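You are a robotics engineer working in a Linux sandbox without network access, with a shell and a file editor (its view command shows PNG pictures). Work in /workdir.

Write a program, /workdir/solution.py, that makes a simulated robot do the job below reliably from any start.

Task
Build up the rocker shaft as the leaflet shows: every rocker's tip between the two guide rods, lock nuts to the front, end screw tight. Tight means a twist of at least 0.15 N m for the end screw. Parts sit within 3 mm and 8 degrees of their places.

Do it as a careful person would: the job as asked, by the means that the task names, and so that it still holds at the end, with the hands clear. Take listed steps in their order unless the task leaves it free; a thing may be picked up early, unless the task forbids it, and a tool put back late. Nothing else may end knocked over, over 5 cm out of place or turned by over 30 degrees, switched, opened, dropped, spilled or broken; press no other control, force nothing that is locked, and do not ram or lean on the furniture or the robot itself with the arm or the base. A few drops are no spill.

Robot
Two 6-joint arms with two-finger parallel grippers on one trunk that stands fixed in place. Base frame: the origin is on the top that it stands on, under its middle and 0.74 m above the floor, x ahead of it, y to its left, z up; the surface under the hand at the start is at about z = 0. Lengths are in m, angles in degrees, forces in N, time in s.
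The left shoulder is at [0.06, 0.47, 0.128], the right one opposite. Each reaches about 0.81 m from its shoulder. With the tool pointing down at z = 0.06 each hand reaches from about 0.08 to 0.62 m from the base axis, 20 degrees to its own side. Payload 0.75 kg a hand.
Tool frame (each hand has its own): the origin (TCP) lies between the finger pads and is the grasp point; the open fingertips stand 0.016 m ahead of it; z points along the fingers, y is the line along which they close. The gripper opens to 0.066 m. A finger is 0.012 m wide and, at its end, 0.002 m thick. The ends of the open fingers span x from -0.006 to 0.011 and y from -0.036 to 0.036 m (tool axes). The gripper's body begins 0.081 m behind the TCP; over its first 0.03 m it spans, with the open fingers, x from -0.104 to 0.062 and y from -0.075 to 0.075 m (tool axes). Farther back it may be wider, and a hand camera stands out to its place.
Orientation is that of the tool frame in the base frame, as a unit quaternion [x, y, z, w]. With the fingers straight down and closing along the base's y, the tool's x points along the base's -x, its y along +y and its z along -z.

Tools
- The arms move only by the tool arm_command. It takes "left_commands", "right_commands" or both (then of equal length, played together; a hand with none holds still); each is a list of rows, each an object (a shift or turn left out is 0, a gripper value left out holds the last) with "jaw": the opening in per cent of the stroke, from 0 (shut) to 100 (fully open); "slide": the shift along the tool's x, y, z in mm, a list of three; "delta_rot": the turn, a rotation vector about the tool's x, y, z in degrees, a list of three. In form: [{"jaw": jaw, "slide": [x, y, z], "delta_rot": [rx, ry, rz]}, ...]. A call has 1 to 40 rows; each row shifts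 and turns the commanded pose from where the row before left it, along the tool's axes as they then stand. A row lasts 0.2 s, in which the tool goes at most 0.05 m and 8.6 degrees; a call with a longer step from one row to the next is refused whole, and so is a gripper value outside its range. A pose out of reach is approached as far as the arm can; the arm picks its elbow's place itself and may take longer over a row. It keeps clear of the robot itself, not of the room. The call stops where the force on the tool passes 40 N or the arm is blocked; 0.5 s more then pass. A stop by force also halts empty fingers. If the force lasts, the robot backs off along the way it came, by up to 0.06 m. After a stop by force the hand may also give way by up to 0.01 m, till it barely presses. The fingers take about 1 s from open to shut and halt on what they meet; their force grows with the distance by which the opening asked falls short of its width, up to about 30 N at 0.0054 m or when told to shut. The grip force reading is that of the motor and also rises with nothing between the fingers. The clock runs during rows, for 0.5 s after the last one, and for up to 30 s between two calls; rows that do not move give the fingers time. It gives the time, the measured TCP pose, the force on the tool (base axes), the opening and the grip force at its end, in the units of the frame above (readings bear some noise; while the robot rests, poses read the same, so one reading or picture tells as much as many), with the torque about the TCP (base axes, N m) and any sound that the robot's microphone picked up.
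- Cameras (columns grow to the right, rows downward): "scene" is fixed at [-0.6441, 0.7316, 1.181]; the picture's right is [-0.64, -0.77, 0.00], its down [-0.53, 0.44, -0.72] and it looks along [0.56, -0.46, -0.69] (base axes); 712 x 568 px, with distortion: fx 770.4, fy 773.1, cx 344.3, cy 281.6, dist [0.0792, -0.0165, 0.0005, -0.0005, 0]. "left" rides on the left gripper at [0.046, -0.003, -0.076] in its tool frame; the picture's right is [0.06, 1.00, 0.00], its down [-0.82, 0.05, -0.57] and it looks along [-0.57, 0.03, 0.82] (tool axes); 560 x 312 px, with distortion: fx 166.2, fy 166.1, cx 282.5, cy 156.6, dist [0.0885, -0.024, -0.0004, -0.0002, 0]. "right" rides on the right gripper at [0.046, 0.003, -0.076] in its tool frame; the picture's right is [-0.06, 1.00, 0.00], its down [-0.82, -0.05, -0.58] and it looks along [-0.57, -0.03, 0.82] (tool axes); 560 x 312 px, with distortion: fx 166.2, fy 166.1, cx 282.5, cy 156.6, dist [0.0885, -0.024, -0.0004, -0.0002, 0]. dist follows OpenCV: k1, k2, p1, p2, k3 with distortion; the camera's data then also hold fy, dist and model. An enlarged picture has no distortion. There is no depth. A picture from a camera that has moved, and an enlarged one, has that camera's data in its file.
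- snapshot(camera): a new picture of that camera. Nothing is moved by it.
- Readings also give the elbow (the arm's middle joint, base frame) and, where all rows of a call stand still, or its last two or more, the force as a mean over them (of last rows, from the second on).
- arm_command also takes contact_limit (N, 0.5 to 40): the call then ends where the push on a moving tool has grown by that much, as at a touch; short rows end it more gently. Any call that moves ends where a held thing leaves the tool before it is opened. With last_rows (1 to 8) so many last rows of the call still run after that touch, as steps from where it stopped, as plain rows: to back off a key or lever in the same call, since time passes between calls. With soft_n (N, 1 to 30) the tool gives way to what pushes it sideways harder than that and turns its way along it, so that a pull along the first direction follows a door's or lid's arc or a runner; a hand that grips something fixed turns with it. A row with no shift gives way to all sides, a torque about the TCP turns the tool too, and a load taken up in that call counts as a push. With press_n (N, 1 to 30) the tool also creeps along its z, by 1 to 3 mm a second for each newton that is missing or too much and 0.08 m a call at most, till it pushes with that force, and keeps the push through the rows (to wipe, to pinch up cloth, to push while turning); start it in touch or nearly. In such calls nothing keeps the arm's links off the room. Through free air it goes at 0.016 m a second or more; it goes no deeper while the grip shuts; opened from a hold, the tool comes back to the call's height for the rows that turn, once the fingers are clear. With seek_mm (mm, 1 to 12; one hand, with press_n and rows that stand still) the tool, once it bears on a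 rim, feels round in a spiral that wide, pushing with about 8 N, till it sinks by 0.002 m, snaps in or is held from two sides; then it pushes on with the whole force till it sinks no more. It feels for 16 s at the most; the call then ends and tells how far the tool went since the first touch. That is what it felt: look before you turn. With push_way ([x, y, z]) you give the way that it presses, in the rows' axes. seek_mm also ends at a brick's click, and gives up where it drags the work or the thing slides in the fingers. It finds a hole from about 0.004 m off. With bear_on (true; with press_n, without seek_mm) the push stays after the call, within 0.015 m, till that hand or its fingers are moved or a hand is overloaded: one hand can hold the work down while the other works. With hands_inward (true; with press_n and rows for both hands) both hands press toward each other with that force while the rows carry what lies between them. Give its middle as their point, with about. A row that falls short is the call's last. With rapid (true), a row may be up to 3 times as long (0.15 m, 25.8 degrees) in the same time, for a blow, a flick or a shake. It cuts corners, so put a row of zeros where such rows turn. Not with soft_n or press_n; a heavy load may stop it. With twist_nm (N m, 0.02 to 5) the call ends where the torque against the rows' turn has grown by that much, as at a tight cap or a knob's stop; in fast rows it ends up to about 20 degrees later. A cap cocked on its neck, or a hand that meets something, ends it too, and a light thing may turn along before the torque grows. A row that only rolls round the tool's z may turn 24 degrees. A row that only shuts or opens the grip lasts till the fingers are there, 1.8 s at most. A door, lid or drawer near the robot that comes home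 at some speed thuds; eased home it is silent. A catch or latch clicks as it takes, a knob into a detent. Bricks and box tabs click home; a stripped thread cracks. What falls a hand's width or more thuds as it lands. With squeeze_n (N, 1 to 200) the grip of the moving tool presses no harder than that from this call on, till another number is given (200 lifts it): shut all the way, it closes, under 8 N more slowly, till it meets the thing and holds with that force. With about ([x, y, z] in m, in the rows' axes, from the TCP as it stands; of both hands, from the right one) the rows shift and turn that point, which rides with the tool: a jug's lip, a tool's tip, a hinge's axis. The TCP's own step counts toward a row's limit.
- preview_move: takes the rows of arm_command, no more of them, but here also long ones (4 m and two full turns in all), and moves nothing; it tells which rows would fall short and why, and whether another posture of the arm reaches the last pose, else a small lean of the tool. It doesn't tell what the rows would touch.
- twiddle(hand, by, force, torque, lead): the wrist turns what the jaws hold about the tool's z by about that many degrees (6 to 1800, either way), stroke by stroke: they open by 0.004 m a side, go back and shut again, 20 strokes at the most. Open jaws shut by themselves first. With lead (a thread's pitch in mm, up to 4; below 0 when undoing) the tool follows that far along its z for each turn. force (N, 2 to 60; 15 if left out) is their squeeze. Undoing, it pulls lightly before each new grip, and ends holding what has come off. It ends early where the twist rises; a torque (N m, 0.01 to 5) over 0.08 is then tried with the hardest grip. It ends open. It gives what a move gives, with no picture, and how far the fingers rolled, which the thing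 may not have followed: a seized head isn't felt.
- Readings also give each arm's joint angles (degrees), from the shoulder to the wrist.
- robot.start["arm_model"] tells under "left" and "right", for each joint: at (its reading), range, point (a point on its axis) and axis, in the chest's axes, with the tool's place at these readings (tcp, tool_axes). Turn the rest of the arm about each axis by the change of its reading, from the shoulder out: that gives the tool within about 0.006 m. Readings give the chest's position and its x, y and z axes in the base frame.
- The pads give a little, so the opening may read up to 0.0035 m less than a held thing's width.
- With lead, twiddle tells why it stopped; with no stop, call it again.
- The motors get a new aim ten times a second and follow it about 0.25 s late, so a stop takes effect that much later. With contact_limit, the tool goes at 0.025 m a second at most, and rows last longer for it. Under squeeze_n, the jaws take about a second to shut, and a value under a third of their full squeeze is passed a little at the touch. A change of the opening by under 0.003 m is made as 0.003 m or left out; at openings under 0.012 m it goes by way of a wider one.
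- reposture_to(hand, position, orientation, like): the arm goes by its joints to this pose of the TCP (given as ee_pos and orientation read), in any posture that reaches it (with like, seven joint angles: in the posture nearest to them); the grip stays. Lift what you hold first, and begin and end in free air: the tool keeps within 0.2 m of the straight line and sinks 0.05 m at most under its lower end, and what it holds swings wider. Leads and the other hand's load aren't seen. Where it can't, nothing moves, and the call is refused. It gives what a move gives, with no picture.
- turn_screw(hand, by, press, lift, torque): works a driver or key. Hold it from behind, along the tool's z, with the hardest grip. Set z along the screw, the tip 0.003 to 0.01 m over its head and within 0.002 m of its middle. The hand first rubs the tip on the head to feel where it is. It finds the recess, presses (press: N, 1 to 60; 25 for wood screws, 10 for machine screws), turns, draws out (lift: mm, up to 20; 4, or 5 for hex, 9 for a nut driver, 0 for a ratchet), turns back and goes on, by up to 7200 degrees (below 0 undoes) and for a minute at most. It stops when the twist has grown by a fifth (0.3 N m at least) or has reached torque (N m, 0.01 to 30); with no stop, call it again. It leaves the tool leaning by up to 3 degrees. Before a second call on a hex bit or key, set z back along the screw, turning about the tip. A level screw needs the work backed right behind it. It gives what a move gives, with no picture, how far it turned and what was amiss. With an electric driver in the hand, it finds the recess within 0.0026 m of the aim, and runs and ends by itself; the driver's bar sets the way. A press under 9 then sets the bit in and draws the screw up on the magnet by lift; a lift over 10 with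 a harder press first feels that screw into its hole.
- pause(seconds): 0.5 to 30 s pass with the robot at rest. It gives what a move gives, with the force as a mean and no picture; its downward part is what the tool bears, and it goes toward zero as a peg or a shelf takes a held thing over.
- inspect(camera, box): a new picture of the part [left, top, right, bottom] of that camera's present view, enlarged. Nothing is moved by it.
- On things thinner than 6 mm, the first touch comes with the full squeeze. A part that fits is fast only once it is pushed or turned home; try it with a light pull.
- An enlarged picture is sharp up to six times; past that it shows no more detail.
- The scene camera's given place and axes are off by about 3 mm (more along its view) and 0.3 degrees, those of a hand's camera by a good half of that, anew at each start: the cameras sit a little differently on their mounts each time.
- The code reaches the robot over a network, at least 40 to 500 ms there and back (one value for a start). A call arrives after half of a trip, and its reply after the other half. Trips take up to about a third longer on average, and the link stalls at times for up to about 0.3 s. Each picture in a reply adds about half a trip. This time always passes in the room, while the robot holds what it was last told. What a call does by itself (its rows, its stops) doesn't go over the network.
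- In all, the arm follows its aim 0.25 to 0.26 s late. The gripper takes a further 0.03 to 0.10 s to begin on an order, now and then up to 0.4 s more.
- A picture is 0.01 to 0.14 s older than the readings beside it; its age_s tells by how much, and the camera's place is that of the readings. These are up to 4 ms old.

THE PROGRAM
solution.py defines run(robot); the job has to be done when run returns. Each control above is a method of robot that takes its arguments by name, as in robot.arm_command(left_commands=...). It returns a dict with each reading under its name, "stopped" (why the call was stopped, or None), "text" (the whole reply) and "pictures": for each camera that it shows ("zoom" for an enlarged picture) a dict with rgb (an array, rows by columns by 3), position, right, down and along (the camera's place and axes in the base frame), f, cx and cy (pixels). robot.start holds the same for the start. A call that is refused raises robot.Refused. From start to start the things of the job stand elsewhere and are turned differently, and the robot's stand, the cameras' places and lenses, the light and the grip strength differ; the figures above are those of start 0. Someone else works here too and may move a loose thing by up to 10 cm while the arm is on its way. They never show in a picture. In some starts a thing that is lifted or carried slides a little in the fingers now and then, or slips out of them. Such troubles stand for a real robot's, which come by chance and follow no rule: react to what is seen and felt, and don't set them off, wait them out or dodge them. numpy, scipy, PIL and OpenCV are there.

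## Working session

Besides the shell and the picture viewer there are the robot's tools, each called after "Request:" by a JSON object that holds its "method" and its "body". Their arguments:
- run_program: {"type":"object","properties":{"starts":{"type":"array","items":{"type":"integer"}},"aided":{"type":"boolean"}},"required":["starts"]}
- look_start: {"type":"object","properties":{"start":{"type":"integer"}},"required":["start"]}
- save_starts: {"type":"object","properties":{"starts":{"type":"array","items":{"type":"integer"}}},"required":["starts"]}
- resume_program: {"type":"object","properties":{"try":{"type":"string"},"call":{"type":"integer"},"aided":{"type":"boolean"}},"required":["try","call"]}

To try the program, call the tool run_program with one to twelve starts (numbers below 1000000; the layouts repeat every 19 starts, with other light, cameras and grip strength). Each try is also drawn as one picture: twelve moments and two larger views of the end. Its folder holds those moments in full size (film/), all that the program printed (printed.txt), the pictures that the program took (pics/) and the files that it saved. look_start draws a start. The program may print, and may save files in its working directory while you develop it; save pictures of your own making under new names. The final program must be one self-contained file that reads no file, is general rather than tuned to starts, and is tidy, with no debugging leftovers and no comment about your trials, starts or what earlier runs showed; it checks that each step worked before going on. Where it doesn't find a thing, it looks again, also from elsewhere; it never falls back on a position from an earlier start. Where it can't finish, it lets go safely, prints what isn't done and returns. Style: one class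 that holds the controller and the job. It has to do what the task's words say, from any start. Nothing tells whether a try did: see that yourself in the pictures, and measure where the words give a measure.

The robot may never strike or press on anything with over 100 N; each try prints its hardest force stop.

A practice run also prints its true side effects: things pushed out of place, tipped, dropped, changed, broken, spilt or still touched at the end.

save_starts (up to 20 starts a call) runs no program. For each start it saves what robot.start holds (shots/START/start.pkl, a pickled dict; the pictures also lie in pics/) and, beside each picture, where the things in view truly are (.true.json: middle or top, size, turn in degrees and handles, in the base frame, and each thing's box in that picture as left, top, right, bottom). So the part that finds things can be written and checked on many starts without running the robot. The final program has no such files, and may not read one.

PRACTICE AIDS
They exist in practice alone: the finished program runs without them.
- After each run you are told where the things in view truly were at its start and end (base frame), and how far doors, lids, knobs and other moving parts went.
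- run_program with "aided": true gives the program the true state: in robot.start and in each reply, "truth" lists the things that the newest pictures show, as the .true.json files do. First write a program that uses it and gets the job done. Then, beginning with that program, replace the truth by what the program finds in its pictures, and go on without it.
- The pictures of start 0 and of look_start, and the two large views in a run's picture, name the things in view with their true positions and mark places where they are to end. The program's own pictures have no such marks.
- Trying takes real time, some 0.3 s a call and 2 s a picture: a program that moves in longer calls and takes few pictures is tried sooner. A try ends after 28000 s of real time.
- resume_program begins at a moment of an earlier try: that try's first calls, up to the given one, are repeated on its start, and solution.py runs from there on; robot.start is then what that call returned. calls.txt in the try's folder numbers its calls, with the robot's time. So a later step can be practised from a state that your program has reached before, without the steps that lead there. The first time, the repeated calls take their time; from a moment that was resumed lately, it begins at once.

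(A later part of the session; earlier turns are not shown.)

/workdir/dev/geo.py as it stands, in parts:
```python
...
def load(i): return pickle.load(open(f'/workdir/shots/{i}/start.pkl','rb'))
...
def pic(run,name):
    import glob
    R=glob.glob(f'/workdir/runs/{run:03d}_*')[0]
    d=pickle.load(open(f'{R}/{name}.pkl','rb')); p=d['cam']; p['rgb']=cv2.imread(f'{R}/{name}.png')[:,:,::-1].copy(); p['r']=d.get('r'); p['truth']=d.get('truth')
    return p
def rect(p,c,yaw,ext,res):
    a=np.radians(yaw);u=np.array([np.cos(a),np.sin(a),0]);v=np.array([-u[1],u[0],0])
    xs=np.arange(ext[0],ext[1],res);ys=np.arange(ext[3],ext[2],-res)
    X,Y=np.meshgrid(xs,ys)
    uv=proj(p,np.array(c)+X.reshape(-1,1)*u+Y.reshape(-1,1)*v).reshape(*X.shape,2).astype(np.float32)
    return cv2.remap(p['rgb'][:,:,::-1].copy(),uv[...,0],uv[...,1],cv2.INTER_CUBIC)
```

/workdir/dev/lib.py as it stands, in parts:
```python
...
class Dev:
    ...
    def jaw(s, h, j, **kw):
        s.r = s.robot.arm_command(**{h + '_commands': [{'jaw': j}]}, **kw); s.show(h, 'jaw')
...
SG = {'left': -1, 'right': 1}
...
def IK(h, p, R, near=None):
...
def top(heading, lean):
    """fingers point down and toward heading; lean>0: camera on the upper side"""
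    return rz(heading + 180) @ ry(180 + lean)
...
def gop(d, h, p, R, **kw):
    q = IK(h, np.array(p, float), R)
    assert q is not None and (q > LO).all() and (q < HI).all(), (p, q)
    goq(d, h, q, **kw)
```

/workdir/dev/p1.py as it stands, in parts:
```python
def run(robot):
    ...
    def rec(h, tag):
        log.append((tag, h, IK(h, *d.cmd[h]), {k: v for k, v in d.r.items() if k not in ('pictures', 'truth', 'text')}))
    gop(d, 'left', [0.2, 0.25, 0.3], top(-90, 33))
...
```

View /workdir/v/a.png

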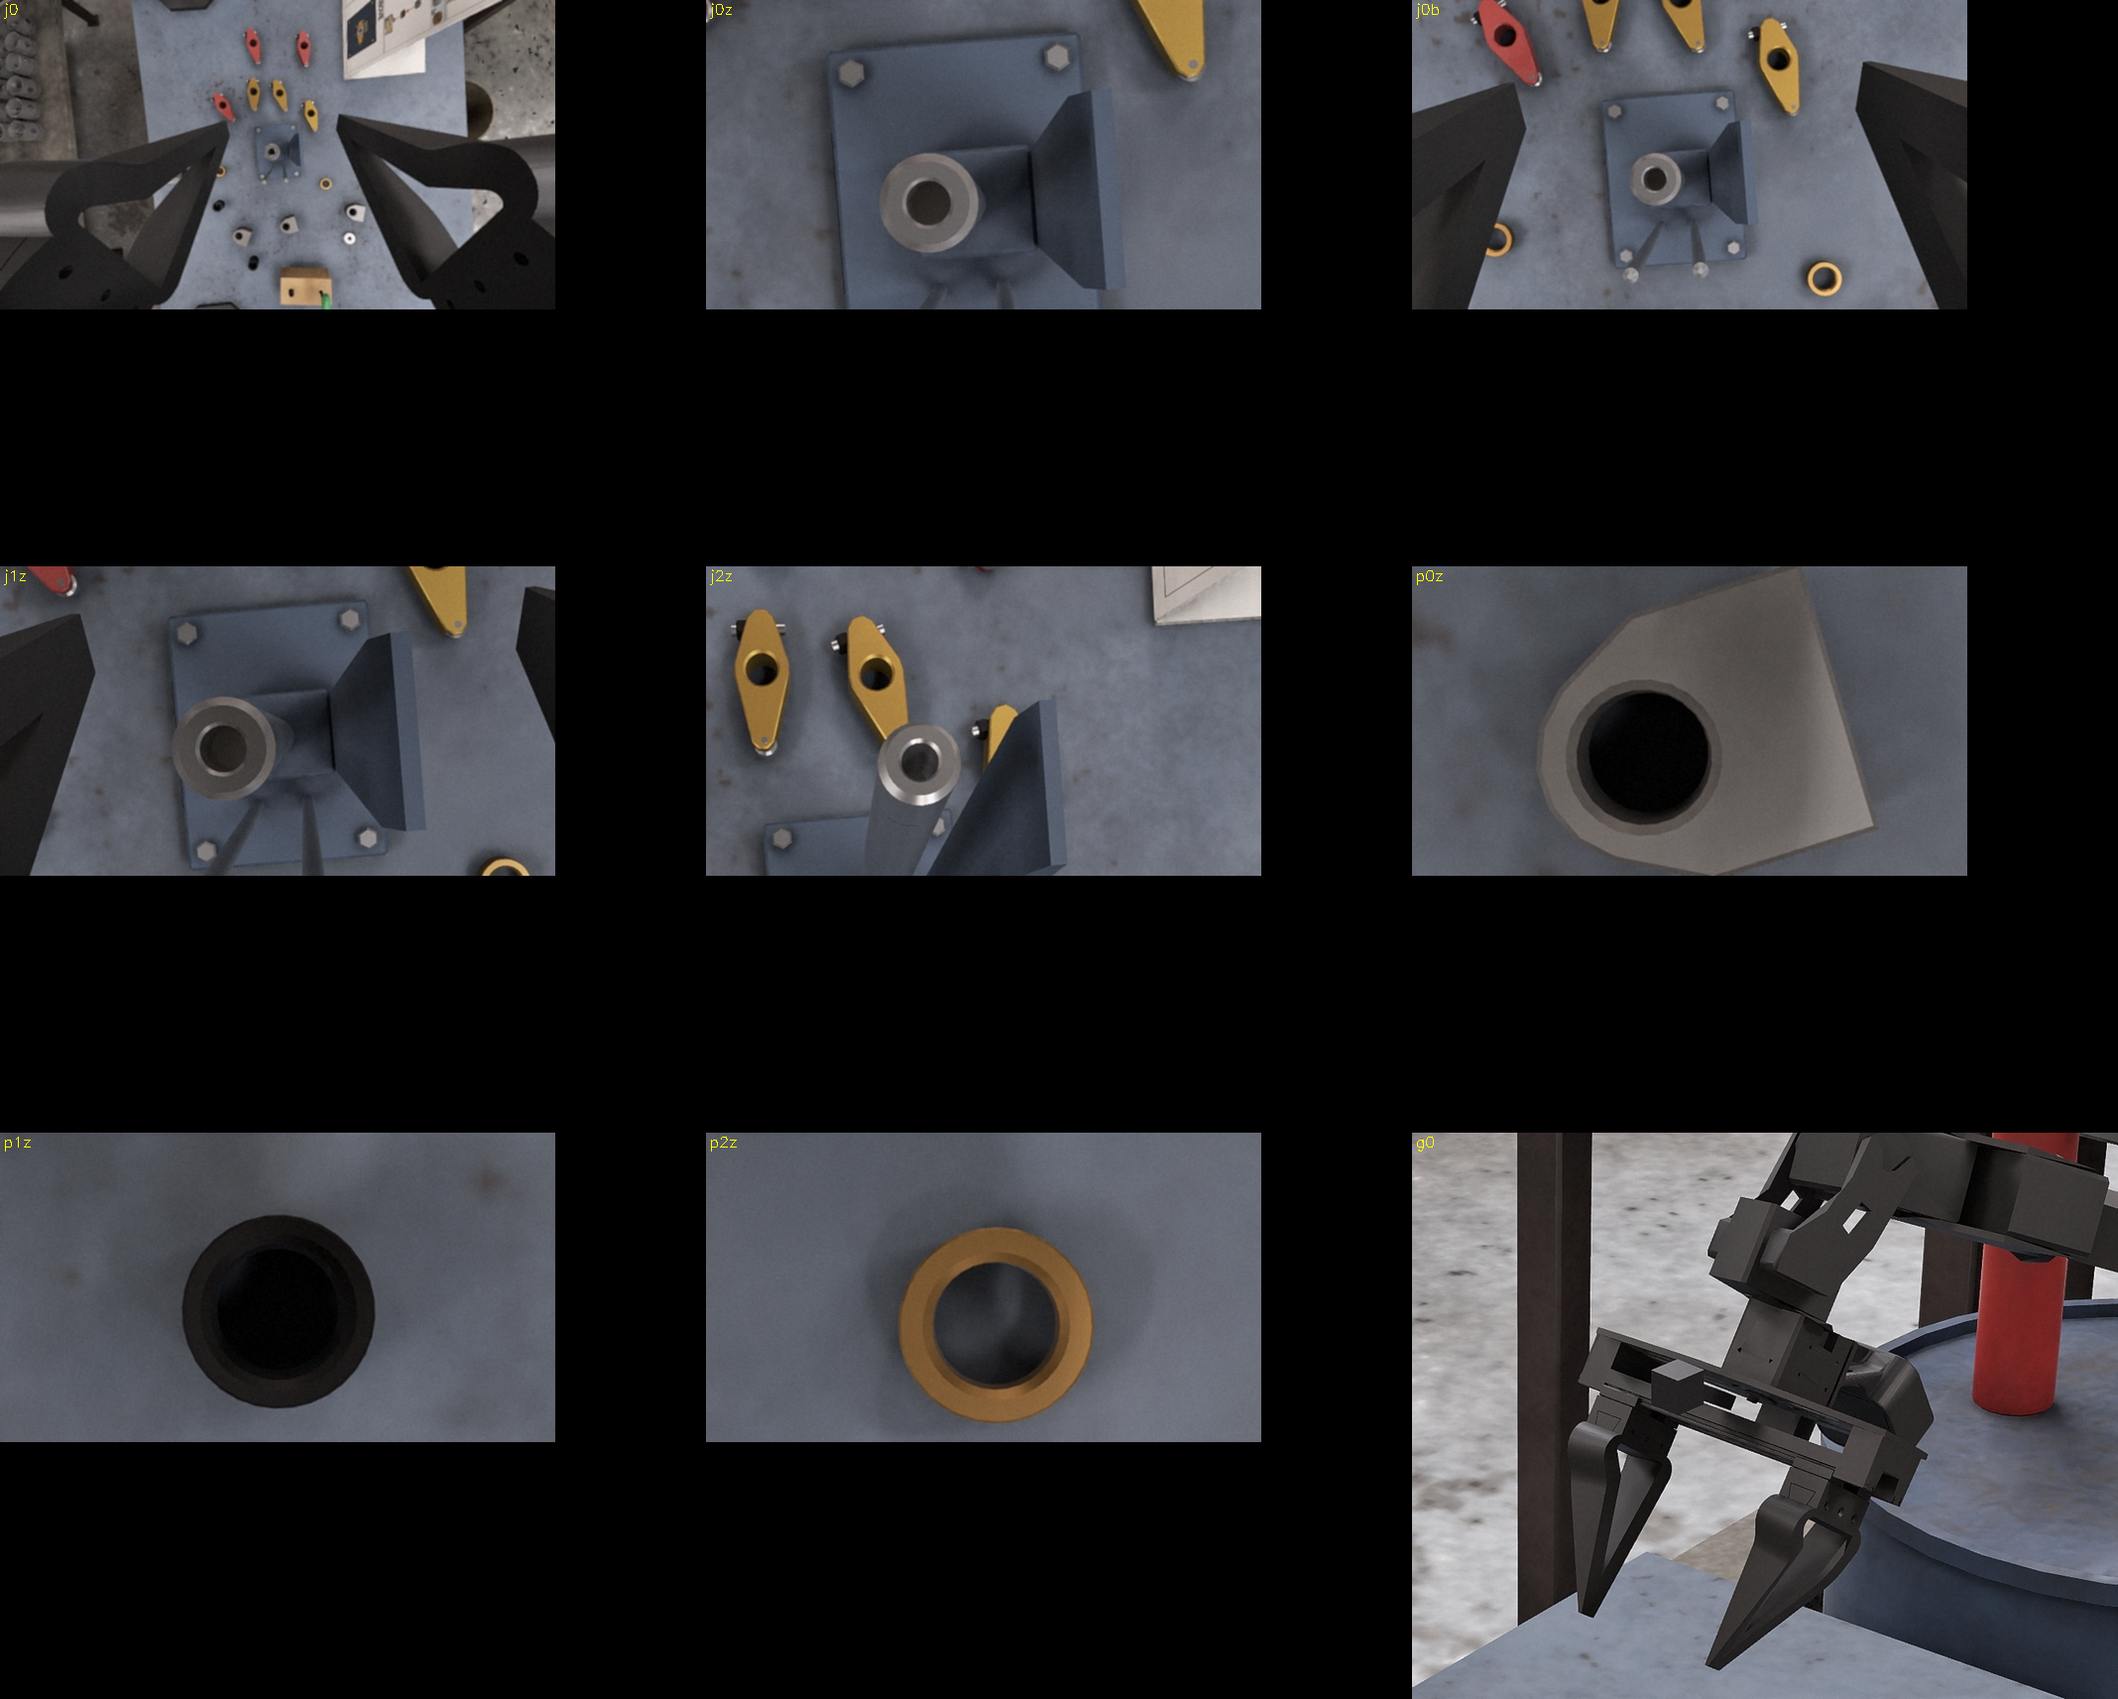

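```bash
cd /workdir && python3 - <<'E'
import sys; sys.path.insert(0,'dev')
from geo import *
ims=[]
for i in range(19):
    s=load(i); p=s['pictures']['scene']
    im=rect(p,(0.2,0,0.008),90,(-0.45,0.45,-0.38,0.36),0.0025)[::-1,::-1].copy()
    cv2.putText(im,str(i),(3,14),0,0.5,(0,255,255)); ims.append(im)
ims.append(ims[0]*0)
cv2.imwrite('v/a.png',np.vstack([np.hstack(ims[k:k+5]) for k in range(0,20,5)]))
s=load(7); print({k:v for k,v in s['pictures']['left'].items() if k!='rgb'}); print(s.keys()); print(s['left_ee_pos'],s['left_orientation'])
for i in range(19):
    s=load(i); print(i,s['left_ee_pos'],s['right_ee_pos'],s['left_joint angles'][0],s['right_joint angles'][0],round(s['pictures']['left']['f'],1),s['pictures']['left']['rgb'].shape,s['chest position'])
E
```

```text
{'position': array([0.2638, 0.1707, 0.4102]), 'right': array([-0.0564,  0.9983,  0.0156]), 'down': array([0.824 , 0.0377, 0.5652]), 'along': array([ 0.5637,  0.0447, -0.8248]), 'f': 166.2, 'cx': 282.5, 'cy': 156.6, 'fy': 166.1, 'dist': array([ 0.0885, -0.024 , -0.0004, -0.0002,  0.    ]), 'model': 'radial', 'age_s': 0.098}
dict_keys(['stopped', 'text', 'time_s', 'left_ee_pos', 'left_orientation', 'left_ft_force', 'left_torque', 'left_gripper_width', 'left_gripper_force', 'left_joint angles', 'left_elbow', 'right_ee_pos', 'right_orientation', 'right_ft_force', 'right_torque', 'right_gripper_width', 'right_gripper_force', 'right_joint angles', 'right_elbow', 'chest position', 'chest axes', 'pictures', 'arm_model'])
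[0.3086, 0.1751, 0.333] [0.002, 1.0, 0.008, -0.006]
0 [0.2682, 0.1096, 0.3325] [0.3005, -0.4698, 0.3243] 60.0 0.1 166.2 (312, 560, 3) [-0.0001, 0.0001, 0.128]
1 [0.2852, 0.2103, 0.3329] [0.3004, -0.4701, 0.3243] 49.1 0.1 166.2 (312, 560, 3) [0.0001, -0.0001, 0.128]
2 [0.2547, 0.1379, 0.333] [0.3, -0.4702, 0.3239] 59.6 -0.1 166.2 (312, 560, 3) [0.0001, 0.0, 0.128]
3 [0.2596, 0.1303, 0.3326] [0.3003, -0.4694, 0.324] 59.6 0.2 166.2 (312, 560, 3) [-0.0, -0.0001, 0.128]
4 [0.2537, 0.1408, 0.3329] [0.2649, -0.1167, 0.3327] 59.5 59.9 166.2 (312, 560, 3) [0.0, 0.0002, 0.1279]
5 [0.2541, 0.1397, 0.3328] [0.3005, -0.47, 0.324] 59.6 0.1 166.2 (312, 560, 3) [0.0001, -0.0, 0.1281]
6 [0.2784, 0.2195, 0.3332] [0.3005, -0.4695, 0.3242] 48.9 0.2 166.2 (312, 560, 3) [0.0, -0.0001, 0.128]
7 [0.3086, 0.1751, 0.333] [0.3, -0.4706, 0.3239] 49.9 -0.1 166.2 (312, 560, 3) [-0.0002, -0.0001, 0.1279]
8 [0.3112, 0.2808, 0.3336] [0.3001, -0.4698, 0.324] 37.0 0.0 166.2 (312, 560, 3) [-0.0002, 0.0002, 0.1281]
9 [0.2588, 0.1312, 0.3328] [0.2596, -0.1265, 0.3326] 59.6 59.8 166.2 (312, 560, 3) [-0.0, 0.0001, 0.128]
10 [0.2711, 0.2287, 0.3601] [0.3001, -0.4694, 0.3239] 48.8 0.2 166.2 (312, 560, 3) [0.0003, -0.0002, 0.1281]
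11 [0.3121, 0.2795, 0.3338] [0.3001, -0.4709, 0.3242] 37.0 -0.3 166.2 (312, 560, 3) [-0.0001, 0.0, 0.128]
12 [0.2715, 0.2275, 0.3626] [0.301, -0.4708, 0.357] 48.8 -0.2 166.2 (312, 560, 3) [-0.0, -0.0, 0.1281]
13 [0.2697, 0.1044, 0.3325] [0.2682, -0.1072, 0.3324] 60.1 60.2 166.2 (312, 560, 3) [-0.0, -0.0002, 0.128]
14 [0.2959, 0.2966, 0.3657] [0.3004, -0.4703, 0.3239] 36.3 0.0 166.2 (312, 560, 3) [-0.0003, 0.0001, 0.128]
15 [0.2747, 0.2241, 0.3334] [0.3005, -0.4705, 0.3243] 48.8 -0.1 166.2 (312, 560, 3) [0.0003, 0.0, 0.1279]
16 [0.2717, 0.1002, 0.332] [0.2684, -0.1072, 0.3325] 60.2 60.1 166.2 (312, 560, 3) [-0.0001, -0.0, 0.128]
17 [0.3095, 0.2823, 0.3332] [0.3002, -0.4692, 0.3239] 37.0 0.3 166.2 (312, 560, 3) [-0.0001, 0.0001, 0.1281]
18 [0.2918, 0.2017, 0.3329] [0.3003, -0.4702, 0.3239] 49.2 0.0 166.2 (312, 560, 3) [-0.0001, 0.0001, 0.128]
```

View /workdir/v/a.png

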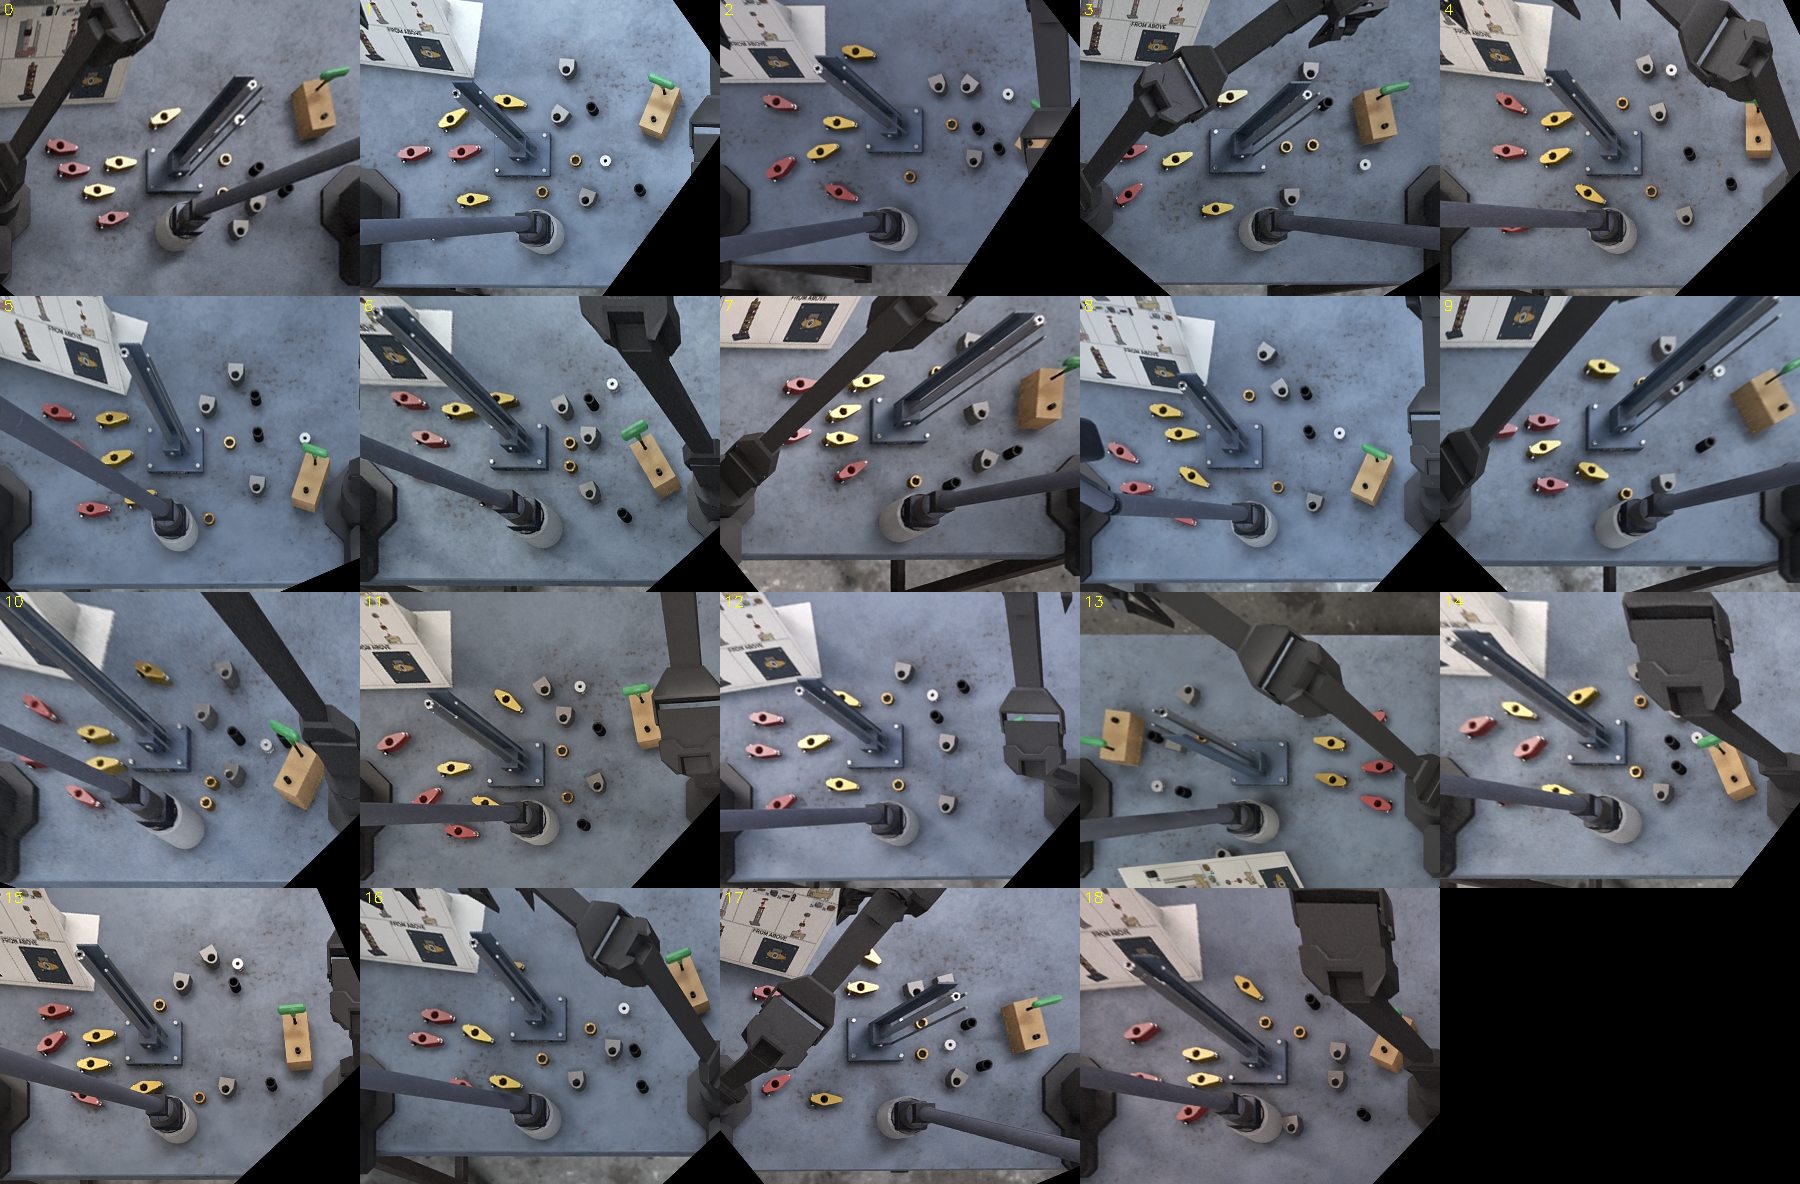

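```bash
cd /workdir/dev && python3 cal4.py 2>&1 | grep -E "off\+base |off\+base\+mpos|off\+mpos\+mrot"; cat cal3.py | head -30; python3 - <<'E'
import pickle,numpy as np,sys
from lib import *
log=pickle.load(open('../runs/009_start7/log.pkl','rb'))
for tag,h,qc,r in log[:24]:
    q=IK(h,np.array(r[h+'_ee_pos']),Rot.from_quat(r[h+'_orientation']).as_matrix())
    if tag=='a': q0=qc
    print(tag,(q-q0).round(2),(qc-q).round(2))
E
```

```text
left off+mpos+mrot mad [0.45 0.99 1.44 0.99 0.25 0.08] off[-1.1 -0.4 -0.1  2.9  1.1  0.8] mpos[-3.8  1.2  1.1] mrot[-0.2  0.3 -0.4]
left off+base mad [0.69 0.63 1.07 1.06 0.35 0.12] off[-0.8 -0.2 -0.4  3.   1.1  1.4] base[ 0.8  5.  -3.9]
left off+base+mpos mad [0.31 0.57 1.07 1.06 0.34 0.13] off[-0.9 -0.2 -0.4  3.1  1.1  1.3] base[ 1.1  3.6 -5. ] mpos[-0.1  1.2 -1.4]
right off+mpos+mrot mad [0.98 2.62 1.19 0.58 0.3  0.14] off[ 1.2  1.  -0.4 -0.4 -2.6  1.4] mpos[ 4.5 -5.2 -3.9] mrot[-0.8 -0.3  0.6]
right off+base mad [0.74 0.35 1.44 0.72 0.34 0.06] off[ 0.5  1.3 -0.4 -0.8 -3.2  1.4] base[-11.7  -0.5   7.1]
right off+base+mpos mad [0.77 0.28 1.47 0.73 0.34 0.06] off[ 0.5  1.3 -0.4 -0.8 -3.2  1.3] base[-12.1   0.5   7.5] mpos[-1.  -0.4 -0.2]
from ef import *
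D=pickle.load(open('cal2.pkl','rb'))
def chain(h,q):
    s=SG[h];A=rz(s*q[0]);o=[np.array([0.06,-0.47*s,0.128])]*2;ax=[np.array([0,0,s]),A[:,1]]
    e=o[0]+A@ry(q[1]+OFF)@[0,0,L1];B=A@ry(q[1]+q[2]-90);w=e+B@[L2,0,0];B2=B@rx(s*q[3]);C=B2@ry(q[4])
    o+=[e,w,w,w];ax+=[A[:,1],s*B[:,0],B2[:,1],s*C[:,0]]
    return np.array(o),np.array(ax)
def grav(h,q):
    o,ax=chain(h,q);p,R=FK(h,q)
    ms=[(0.8,(o[1]+o[2])/2+0.3*(o[2]-o[1]),1),(0.75,(o[2]+o[3])/2+0.1*(o[3]-o[2]),2),(0.6,o[3]+R@[-0.012,0,0.095],5)]
    return np.array([sum(np.dot(np.cross(c-o[j],[0,0,-9.81*m]),ax[j]) for m,c,k in ms if k>=j) for j in range(6)])
for h in('left','right'):
    ks=[k for k in D if k[0]==h[0]];Q=[];DQ=[];TR=[];FR=[]
    Ms=[];ts=[]
    for k in ks:
        R,c,Rr,cr,r=D[k];p=np.array(r[h+'_ee_pos']);T=Rot.from_quat(r[h+'_orientation']).as_matrix();Ms.append(T.T@Rr);ts.append(T.T@(cr-p))
    M=Rot.from_matrix(Ms).mean().as_matrix();t=np.mean(ts,0)
    for k in ks:
        R,c,Rr,cr,r=D[k];T=Rr@M.T;p=cr-T@t;q=IK(h,p,T);Tt=R@M.T;pt=c-Tt@t;qt=IK(h,pt,Tt)
        cmd=pickle.load(open(f'/workdir/runs/008_start7/c{k[0]}{k[1]:02d}.cmd','rb'))[h]
        Q.append(q);DQ.append(qt-q);FR.append(IK(h,*cmd)-q);TR.append((pt,Tt))
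        print(k[1],'tcp',((pt-p)*1000).round(1),'dq',(qt-q).round(1),'g',grav(h,q)[1:].round(1),'cmd-q',FR[-1].round(2))
    pickle.dump((Q,TR,FR,M,t),open(f'cal3{h}.pkl','wb'))
a [ 0.08  0.57  0.25 -0.92  0.5  -0.14] [-0.08 -0.57 -0.25  0.92 -0.5   0.14]
1 [ 0.16  0.72  0.13 -0.8   0.6   0.04] [ 0.09 -0.47 -0.38  1.05 -0.35  0.21]
2 [ 0.6   0.97 -0.15 -0.86  0.8   0.75] [-0.1  -0.47 -0.35  1.36 -0.3  -0.25]
3 [ 0.74  1.27 -0.44 -0.42  1.11  0.69] [ 0.01 -0.52 -0.31  1.17 -0.36  0.06]
4 [ 1.12  1.35 -0.45 -0.28  1.17  1.15] [-0.12 -0.35 -0.55  1.28 -0.17 -0.15]
5 [ 1.21  1.88 -0.97  0.08  1.63  1.22] [ 0.04 -0.63 -0.28  1.17 -0.38  0.03]
6 [ 1.52  2.09 -1.16  0.17  1.76  1.3 ] [-0.02 -0.59 -0.34  1.33 -0.26  0.2 ]
5 [ 1.46  2.09 -1.15  0.4   1.58  1.14] [-0.21 -0.84 -0.1   0.85 -0.33  0.11]
4 [ 1.51  2.09 -1.13 -0.09  1.2   1.2 ] [-0.51 -1.09  0.13  1.09 -0.2  -0.2 ]
3 [ 1.33  2.19 -1.35 -0.15  1.41  1.15] [-0.58 -1.44  0.6   0.9  -0.66 -0.4 ]
2 [ 1.12  2.13 -1.24 -0.3   1.37  0.93] [-0.62 -1.63  0.74  0.8  -0.87 -0.43]
1 [ 0.93  2.04 -0.77 -0.73  0.61  0.75] [-0.68 -1.79  0.52  0.98 -0.36 -0.5 ]
0 [ 0.65  1.74 -0.49 -0.89  0.35  0.19] [-0.65 -1.74  0.49  0.89 -0.35 -0.19]
-1 [ 0.35  1.68 -0.41 -1.04  0.35  0.06] [-0.6  -1.93  0.66  0.79 -0.6  -0.31]
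-2 [ 0.2   1.3  -0.25 -1.54  0.04  0.06] [-0.7  -1.8   0.75  1.04 -0.54 -0.56]
-3 [-0.12  0.89  0.16 -1.93 -0.46 -0.23] [-0.63 -1.64  0.59  1.18 -0.29 -0.52]
-4 [-0.49  0.74  0.37 -2.03 -0.49 -0.44] [-0.51 -1.74  0.63  1.03 -0.51 -0.56]
-5 [-0.61  0.41  0.7  -2.25 -0.82 -0.85] [-0.64 -1.66  0.55  1.   -0.43 -0.4 ]
-6 [-0.86  0.09  1.   -2.48 -1.13 -1.05] [-0.64 -1.59  0.5   0.98 -0.37 -0.45]
-7 [-1.29 -0.05  1.14 -2.59 -1.22 -1.32] [-0.46 -1.7   0.61  0.84 -0.53 -0.43]
-6 [-1.33 -0.1   1.24 -2.46 -1.28 -1.38] [-0.17 -1.4   0.26  0.96 -0.22 -0.12]
-5 [-1.07 -0.21  1.48 -2.4  -1.53 -1.  ] [-0.18 -1.04 -0.23  1.15  0.28 -0.25]
-4 [-1.13 -0.12  1.31 -1.85 -0.99 -1.16] [ 0.13 -0.88 -0.31  0.85 -0.01  0.16]
-3 [-0.9  -0.27  1.55 -1.59 -0.83 -1.18] [ 0.15 -0.48 -0.8   0.84  0.08  0.43]
```

```bash
cd /workdir/dev && python3 - <<'E'
import pickle,numpy as np,sys
from lib import *
log=pickle.load(open('../runs/009_start7/log.pkl','rb'))
for tag,h,qc,r in log[:36]:
    p=np.array(r[h+'_ee_pos']);R=Rot.from_quat(r[h+'_orientation']).as_matrix()
    q=IK(h,p,R); qj=np.delete(r[h+'_joint angles'],2)
    if tag=='a': q0=qc;p0=p
    print(tag,(qj-q0).round(2),(q-qj).round(2),((p-p0)*1000).round(1),np.array(r[h+'_elbow'])*1000)
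E
```

```text
a [ 0.02  0.64  0.13 -0.85  0.52 -0.3 ] [ 0.06 -0.07  0.11 -0.07 -0.02  0.16] [0. 0. 0.] [ 118.  -362.1  408. ]
1 [ 0.22  0.84  0.03 -0.85  0.62 -0.  ] [-0.06 -0.12  0.1   0.06 -0.02  0.04] [-0.9  0.8 -0.6] [ 117.9 -361.   408.1]
2 [ 0.62  1.04 -0.17 -0.85  0.62  0.6 ] [-0.02 -0.07  0.01 -0.01  0.17  0.16] [-4.   2.8 -1.3] [ 117.1 -360.   407.1]
3 [ 0.82  1.34 -0.47 -0.45  1.02  0.6 ] [-0.07 -0.07  0.03  0.03  0.09  0.1 ] [-6.4  4.3 -2.2] [ 118.1 -358.2  406.9]
4 [ 1.12  1.44 -0.57 -0.35  1.12  1.2 ] [ 0.   -0.09  0.12  0.07  0.05 -0.04] [-9.9  5.8 -2.8] [ 117.1 -357.2  407. ]
5 [ 1.22  1.94 -1.07  0.15  1.62  1.2 ] [-0.01 -0.06  0.09 -0.07  0.01  0.03] [-11.3   7.6  -4.4] [ 118.2 -354.8  405. ]
6 [ 1.52  2.14 -1.27  0.25  1.72  1.2 ] [-0.   -0.06  0.1  -0.08  0.04  0.1 ] [-13.9   9.2  -5.1] [ 118.  -354.1  405.1]
5 [ 1.52  2.14 -1.27  0.35  1.62  1.2 ] [-0.05 -0.06  0.12  0.05 -0.04 -0.06] [-13.9   9.8  -4.7] [ 118.  -354.1  405.1]
4 [ 1.52  2.14 -1.27 -0.15  1.22  1.2 ] [-0.01 -0.06  0.14  0.06 -0.02  0.01] [-12.2  10.3  -4.7] [ 118.  -354.1  405.1]
3 [ 1.32  2.14 -1.27 -0.15  1.22  1.2 ] [ 0.01  0.04 -0.08  0.    0.19 -0.05] [-10.5   9.7  -4.5] [ 119.  -354.1  405. ]
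2 [ 1.12  2.14 -1.27 -0.25  1.22  0.8 ] [-0.   -0.01  0.03 -0.05  0.15  0.13] [-8.4  8.6 -4.8] [ 119.  -354.1  405. ]
1 [ 0.92  2.04 -0.87 -0.65  0.52  0.7 ] [ 0.01  0.    0.1  -0.08  0.09  0.05] [-4.8  8.5 -6.3] [ 118.8 -355.   404.9]
0 [ 0.62  1.84 -0.57 -0.85  0.32  0.1 ] [ 0.04 -0.1   0.07 -0.03  0.03  0.1 ] [-2.3  6.8 -5.2] [ 119.  -355.9  405.9]
-1 [ 0.42  1.74 -0.47 -1.05  0.32  0.1 ] [-0.06 -0.06  0.05  0.02  0.02 -0.04] [ 0.5  5.3 -5.3] [ 118.8 -357.1  406.2]
-2 [ 0.22  1.44 -0.37 -1.55  0.02 -0.  ] [-0.02 -0.14  0.11  0.01  0.02  0.06] [ 3.1  3.6 -2.9] [ 119.  -358.   406.8]
-3 [-0.08  1.04  0.03 -1.95 -0.48 -0.2 ] [-0.03 -0.15  0.13  0.03  0.02 -0.03] [ 6.7  1.5 -1.5] [ 118.9 -359.9  407.1]
-4 [-0.48  0.84  0.23 -1.95 -0.48 -0.5 ] [-0.   -0.1   0.14 -0.08 -0.02  0.06] [ 9.7 -0.6 -1.6] [ 118.8 -361.9  408.2]
-5 [-0.68  0.54  0.63 -2.05 -0.88 -0.9 ] [ 0.08 -0.13  0.06 -0.2   0.06  0.05] [11.1 -1.9 -0.5] [ 119.  -362.9  409. ]
-6 [-0.88  0.04  1.13 -2.45 -1.38 -1.1 ] [ 0.03  0.04 -0.13 -0.03  0.25  0.05] [13.6 -3.7  0.7] [ 117.9 -364.9  409. ]
-7 [-1.38 -0.06  1.23 -2.45 -1.38 -1.5 ] [ 0.1   0.01 -0.09 -0.14  0.16  0.18] [17.2 -5.8  1. ] [ 119.1 -366.2  410. ]
-6 [-1.38 -0.06  1.23 -2.45 -1.38 -1.5 ] [ 0.05 -0.05  0.01 -0.    0.09  0.12] [17.1 -5.9  1. ] [ 119.1 -366.2  410. ]
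-5 [-1.08 -0.06  1.33 -2.35 -1.48 -1.2 ] [ 0.01 -0.16  0.14 -0.05 -0.05  0.21] [14.9 -4.9  0.9] [ 117.8 -365.8  410.2]
-4 [-1.08 -0.16  1.33 -1.85 -1.18 -1.2 ] [-0.04  0.03 -0.02  0.    0.19  0.05] [13.1 -5.2  0.7] [ 117.8 -365.8  410.2]
-3 [-0.88 -0.16  1.33 -1.65 -0.78 -1.1 ] [-0.02 -0.11  0.22  0.06 -0.05 -0.07] [ 9.8 -5.2  0.3] [ 117.8 -365.8  410.2]
-2 [-0.48 -0.16  1.33 -1.65 -0.58 -0.5 ] [ 0.04 -0.04  0.03 -0.04  0.04  0.08] [ 6.2 -4.   0.4] [ 117.  -365.8  410.1]
-1 [-0.18  0.04  0.93 -1.45 -0.18 -0.4 ] [-0.03 -0.04  0.07 -0.    0.01  0.11] [ 3.6 -2.7  0.6] [ 117.  -365.1  409. ]
0 [ 0.12  0.24  0.83 -1.35 -0.08  0.1 ] [ 0.03 -0.07 -0.02 -0.07  0.12  0.01] [ 0.6 -1.2  0. ] [ 116.  -364.1  409.1]
1 [ 0.22  0.64  0.23 -0.95  0.42  0.1 ] [-0.05  0.02 -0.01  0.02  0.19  0.02] [-0.7  0.3 -0.8] [ 118.  -362.   407.8]
2 [ 0.52  0.84  0.13 -0.75  0.52  0.2 ] [ 0.   -0.03  0.14 -0.    0.   -0.01] [-3.8  2.3 -2.2] [ 117.  -360.1  408.1]
3 [ 0.72  1.14 -0.17 -0.55  0.82  0.5 ] [ 0.01 -0.12  0.11  0.04  0.09  0.05] [-6.3  3.4 -2.3] [ 116.9 -359.1  407. ]
4 [ 0.82  1.34 -0.17  0.25  1.02  0.8 ] [-0.02 -0.04 -0.03 -0.01  0.04 -0.  ] [-8.9  5.2 -3.4] [ 117.9 -357.9  407. ]
5 [ 1.02  1.64 -0.57  0.35  1.22  0.8 ] [-0.04 -0.12  0.19  0.14 -0.09  0.02] [-10.8   6.8  -4.1] [ 118.1 -355.9  406. ]
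6 [ 1.52  1.84 -0.67  0.35  1.22  1.4 ] [-0.01 -0.05 -0.03  0.08  0.11  0.06] [-14.7   9.1  -4.7] [ 117.2 -355.1  406.4]
7 [ 1.72  2.44 -1.57  0.75  2.12  1.5 ] [-0.04 -0.09  0.12 -0.04 -0.01  0.02] [-16.8  10.6  -5.7] [ 117.8 -351.9  403.9]
0 [ 0.52  1.84 -0.77 -0.75  0.52  0.3 ] [-0.02 -0.01 -0.05 -0.12  0.15  0.15] [-1.2  6.2 -4.4] [ 119.9 -356.1  406.1]
0 [ 0.42  1.74 -0.67 -0.85  0.52  0.3 ] [ 0.02  0.04 -0.1   0.02  0.2   0.01] [-1.   5.7 -4.3] [ 120.  -357.1  406.1]
```

```bash
cd /workdir
python3 - <<'E'
import sys; sys.path.insert(0,'dev')
from geo import *
from lib import *
a,b=pic(7,'j0'),pic(7,'j0z')
for p in (a,b): print({k:v for k,v in p.items() if k not in('rgb','r','truth')})
for y in (0.08,0.22,0.36,0.42):
  for x in (0.21,0.3):
    print(x,y,IK('left',np.array([x,y,0.33]),top(-90,22)))
import glob
for i in range(19):
    for f in glob.glob(f'shots/{i}/pics/*scene.true.json')+glob.glob(f'shots/{i}/*scene.true.json'):
        t=json.load(open(f)); t=t if isinstance(t,list) else t.get('things',t)
        print(i,[ (x['name'],x.get('centre',x.get('middle')),x['size'],x.get('yaw',x.get('turn'))) for x in t if not any(k in x['name'] for k in('rocker','collar','pedestal','sleeve','cap','screw','key'))])
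E
```

```text
{'position': array([ 0.2718, -0.0007,  0.4316]), 'right': array([ 0.9984, -0.0493, -0.0262]), 'down': array([-0.0476, -0.9969,  0.0632]), 'along': array([-0.0293, -0.0619, -0.9976]), 'f': 166.2, 'cx': 282.5, 'cy': 156.6, 'fy': 166.1, 'dist': array([ 0.0885, -0.024 , -0.0004, -0.0002,  0.    ]), 'model': 'radial', 'age_s': 0.108}
{'position': array([ 0.2717, -0.0007,  0.4317]), 'right': array([ 0.9984, -0.0493, -0.0261]), 'down': array([-0.0476, -0.9969,  0.063 ]), 'along': array([-0.0292, -0.0617, -0.9976]), 'f': 997.7, 'cx': 276.9, 'cy': 225.1, 'age_s': 0.11}
0.21 0.08 [ 64.5491   0.4078  72.6084   9.2769  86.9809 155.6967]
0.3 0.08 [ 52.7115  10.6841  59.13    13.1282  92.3045 145.314 ]
0.21 0.22 [ 49.4272 -21.9759  95.2097  14.1022  89.7144 141.4811]
0.3 0.22 [ 36.1257  -9.741   84.0035  17.6264  92.2298 128.9189]
0.21 0.36 [ 13.1978 -35.5711 104.4147  22.1584 104.766  110.1196]
0.3 0.36 [  8.3383 -19.8162  93.4327  22.2749 102.0877 103.8856]
0.21 0.42 [ -9.3969 -35.9259 104.6088  23.7103 113.2058  89.6979]
0.3 0.42 [ -5.9053 -20.049   93.6283  22.9851 107.4019  90.8644]
0 []
1 []
2 []
3 []
4 []
5 []
6 []
7 []
8 [('leaflet', [0.449, 0.325, 0.133], [0.42, 0.193, 0.265], -98.0)]
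9 []
10 []
11 [('leaflet', [0.438, 0.43, 0.133], [0.42, 0.193, 0.265], -89.0)]
12 [('leaflet', [0.44, 0.412, 0.133], [0.42, 0.193, 0.265], -82.0)]
13 []
14 [('leaflet', [0.466, 0.4, 0.133], [0.42, 0.193, 0.265], -92.0)]
15 []
16 []
17 []
18 []
```

```bash
cd /workdir && cat > dev/p1.py <<'E'
def run(robot):
    d = Dev(robot)
    park = {'left': ([0.24, 0.36, 0.33], top(-90, 22)), 'right': ([0.24, -0.36, 0.33], top(90, 22))}
    gop(d, 'right', *park['right'], quiet=True)
    for h in ('left', 'right'):
        s = -SG[h]
        for k, y in enumerate((0.36, 0.22, 0.08)):
            gop(d, h, [0.22, s * y, 0.33], top(-90 * s, 22), quiet=True)
            d.pic(h, f'{h[0]}{k}w', [0, 0, 560, 312])
            d.pic(h, f'{h[0]}{k}a', [110, 5, 300, 111]); d.pic(h, f'{h[0]}{k}b', [265, 5, 455, 111]); d.pic(h, f'{h[0]}{k}c', [188, 100, 378, 206])
        gop(d, h, [0.22, s * 0.01, 0.33], top(-90 * s, 33), quiet=True)
        d.pic(h, f'{h[0]}j', [188, 100, 378, 206])
        gop(d, h, *park[h], quiet=True)
    if abs(robot.start['left_ee_pos'][1] - 0.1751) < 0.001:
        gop(d, 'right', [0.3, -0.2, 0.2], top(90, 30), quiet=True)
        for j in (100, 70, 45, 20, 0):
            d.jaw('right', j); d.pic('right', f'f{j}', [0, 0, 560, 312]); d.pic('right', f'fz{j}', [213, 90, 353, 168])
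    d.pic('scene', 'scene')
    print('\n' * 1500)
E
cat dev/lib.py dev/p1.py > solution.py
```

```text
(no output)
```

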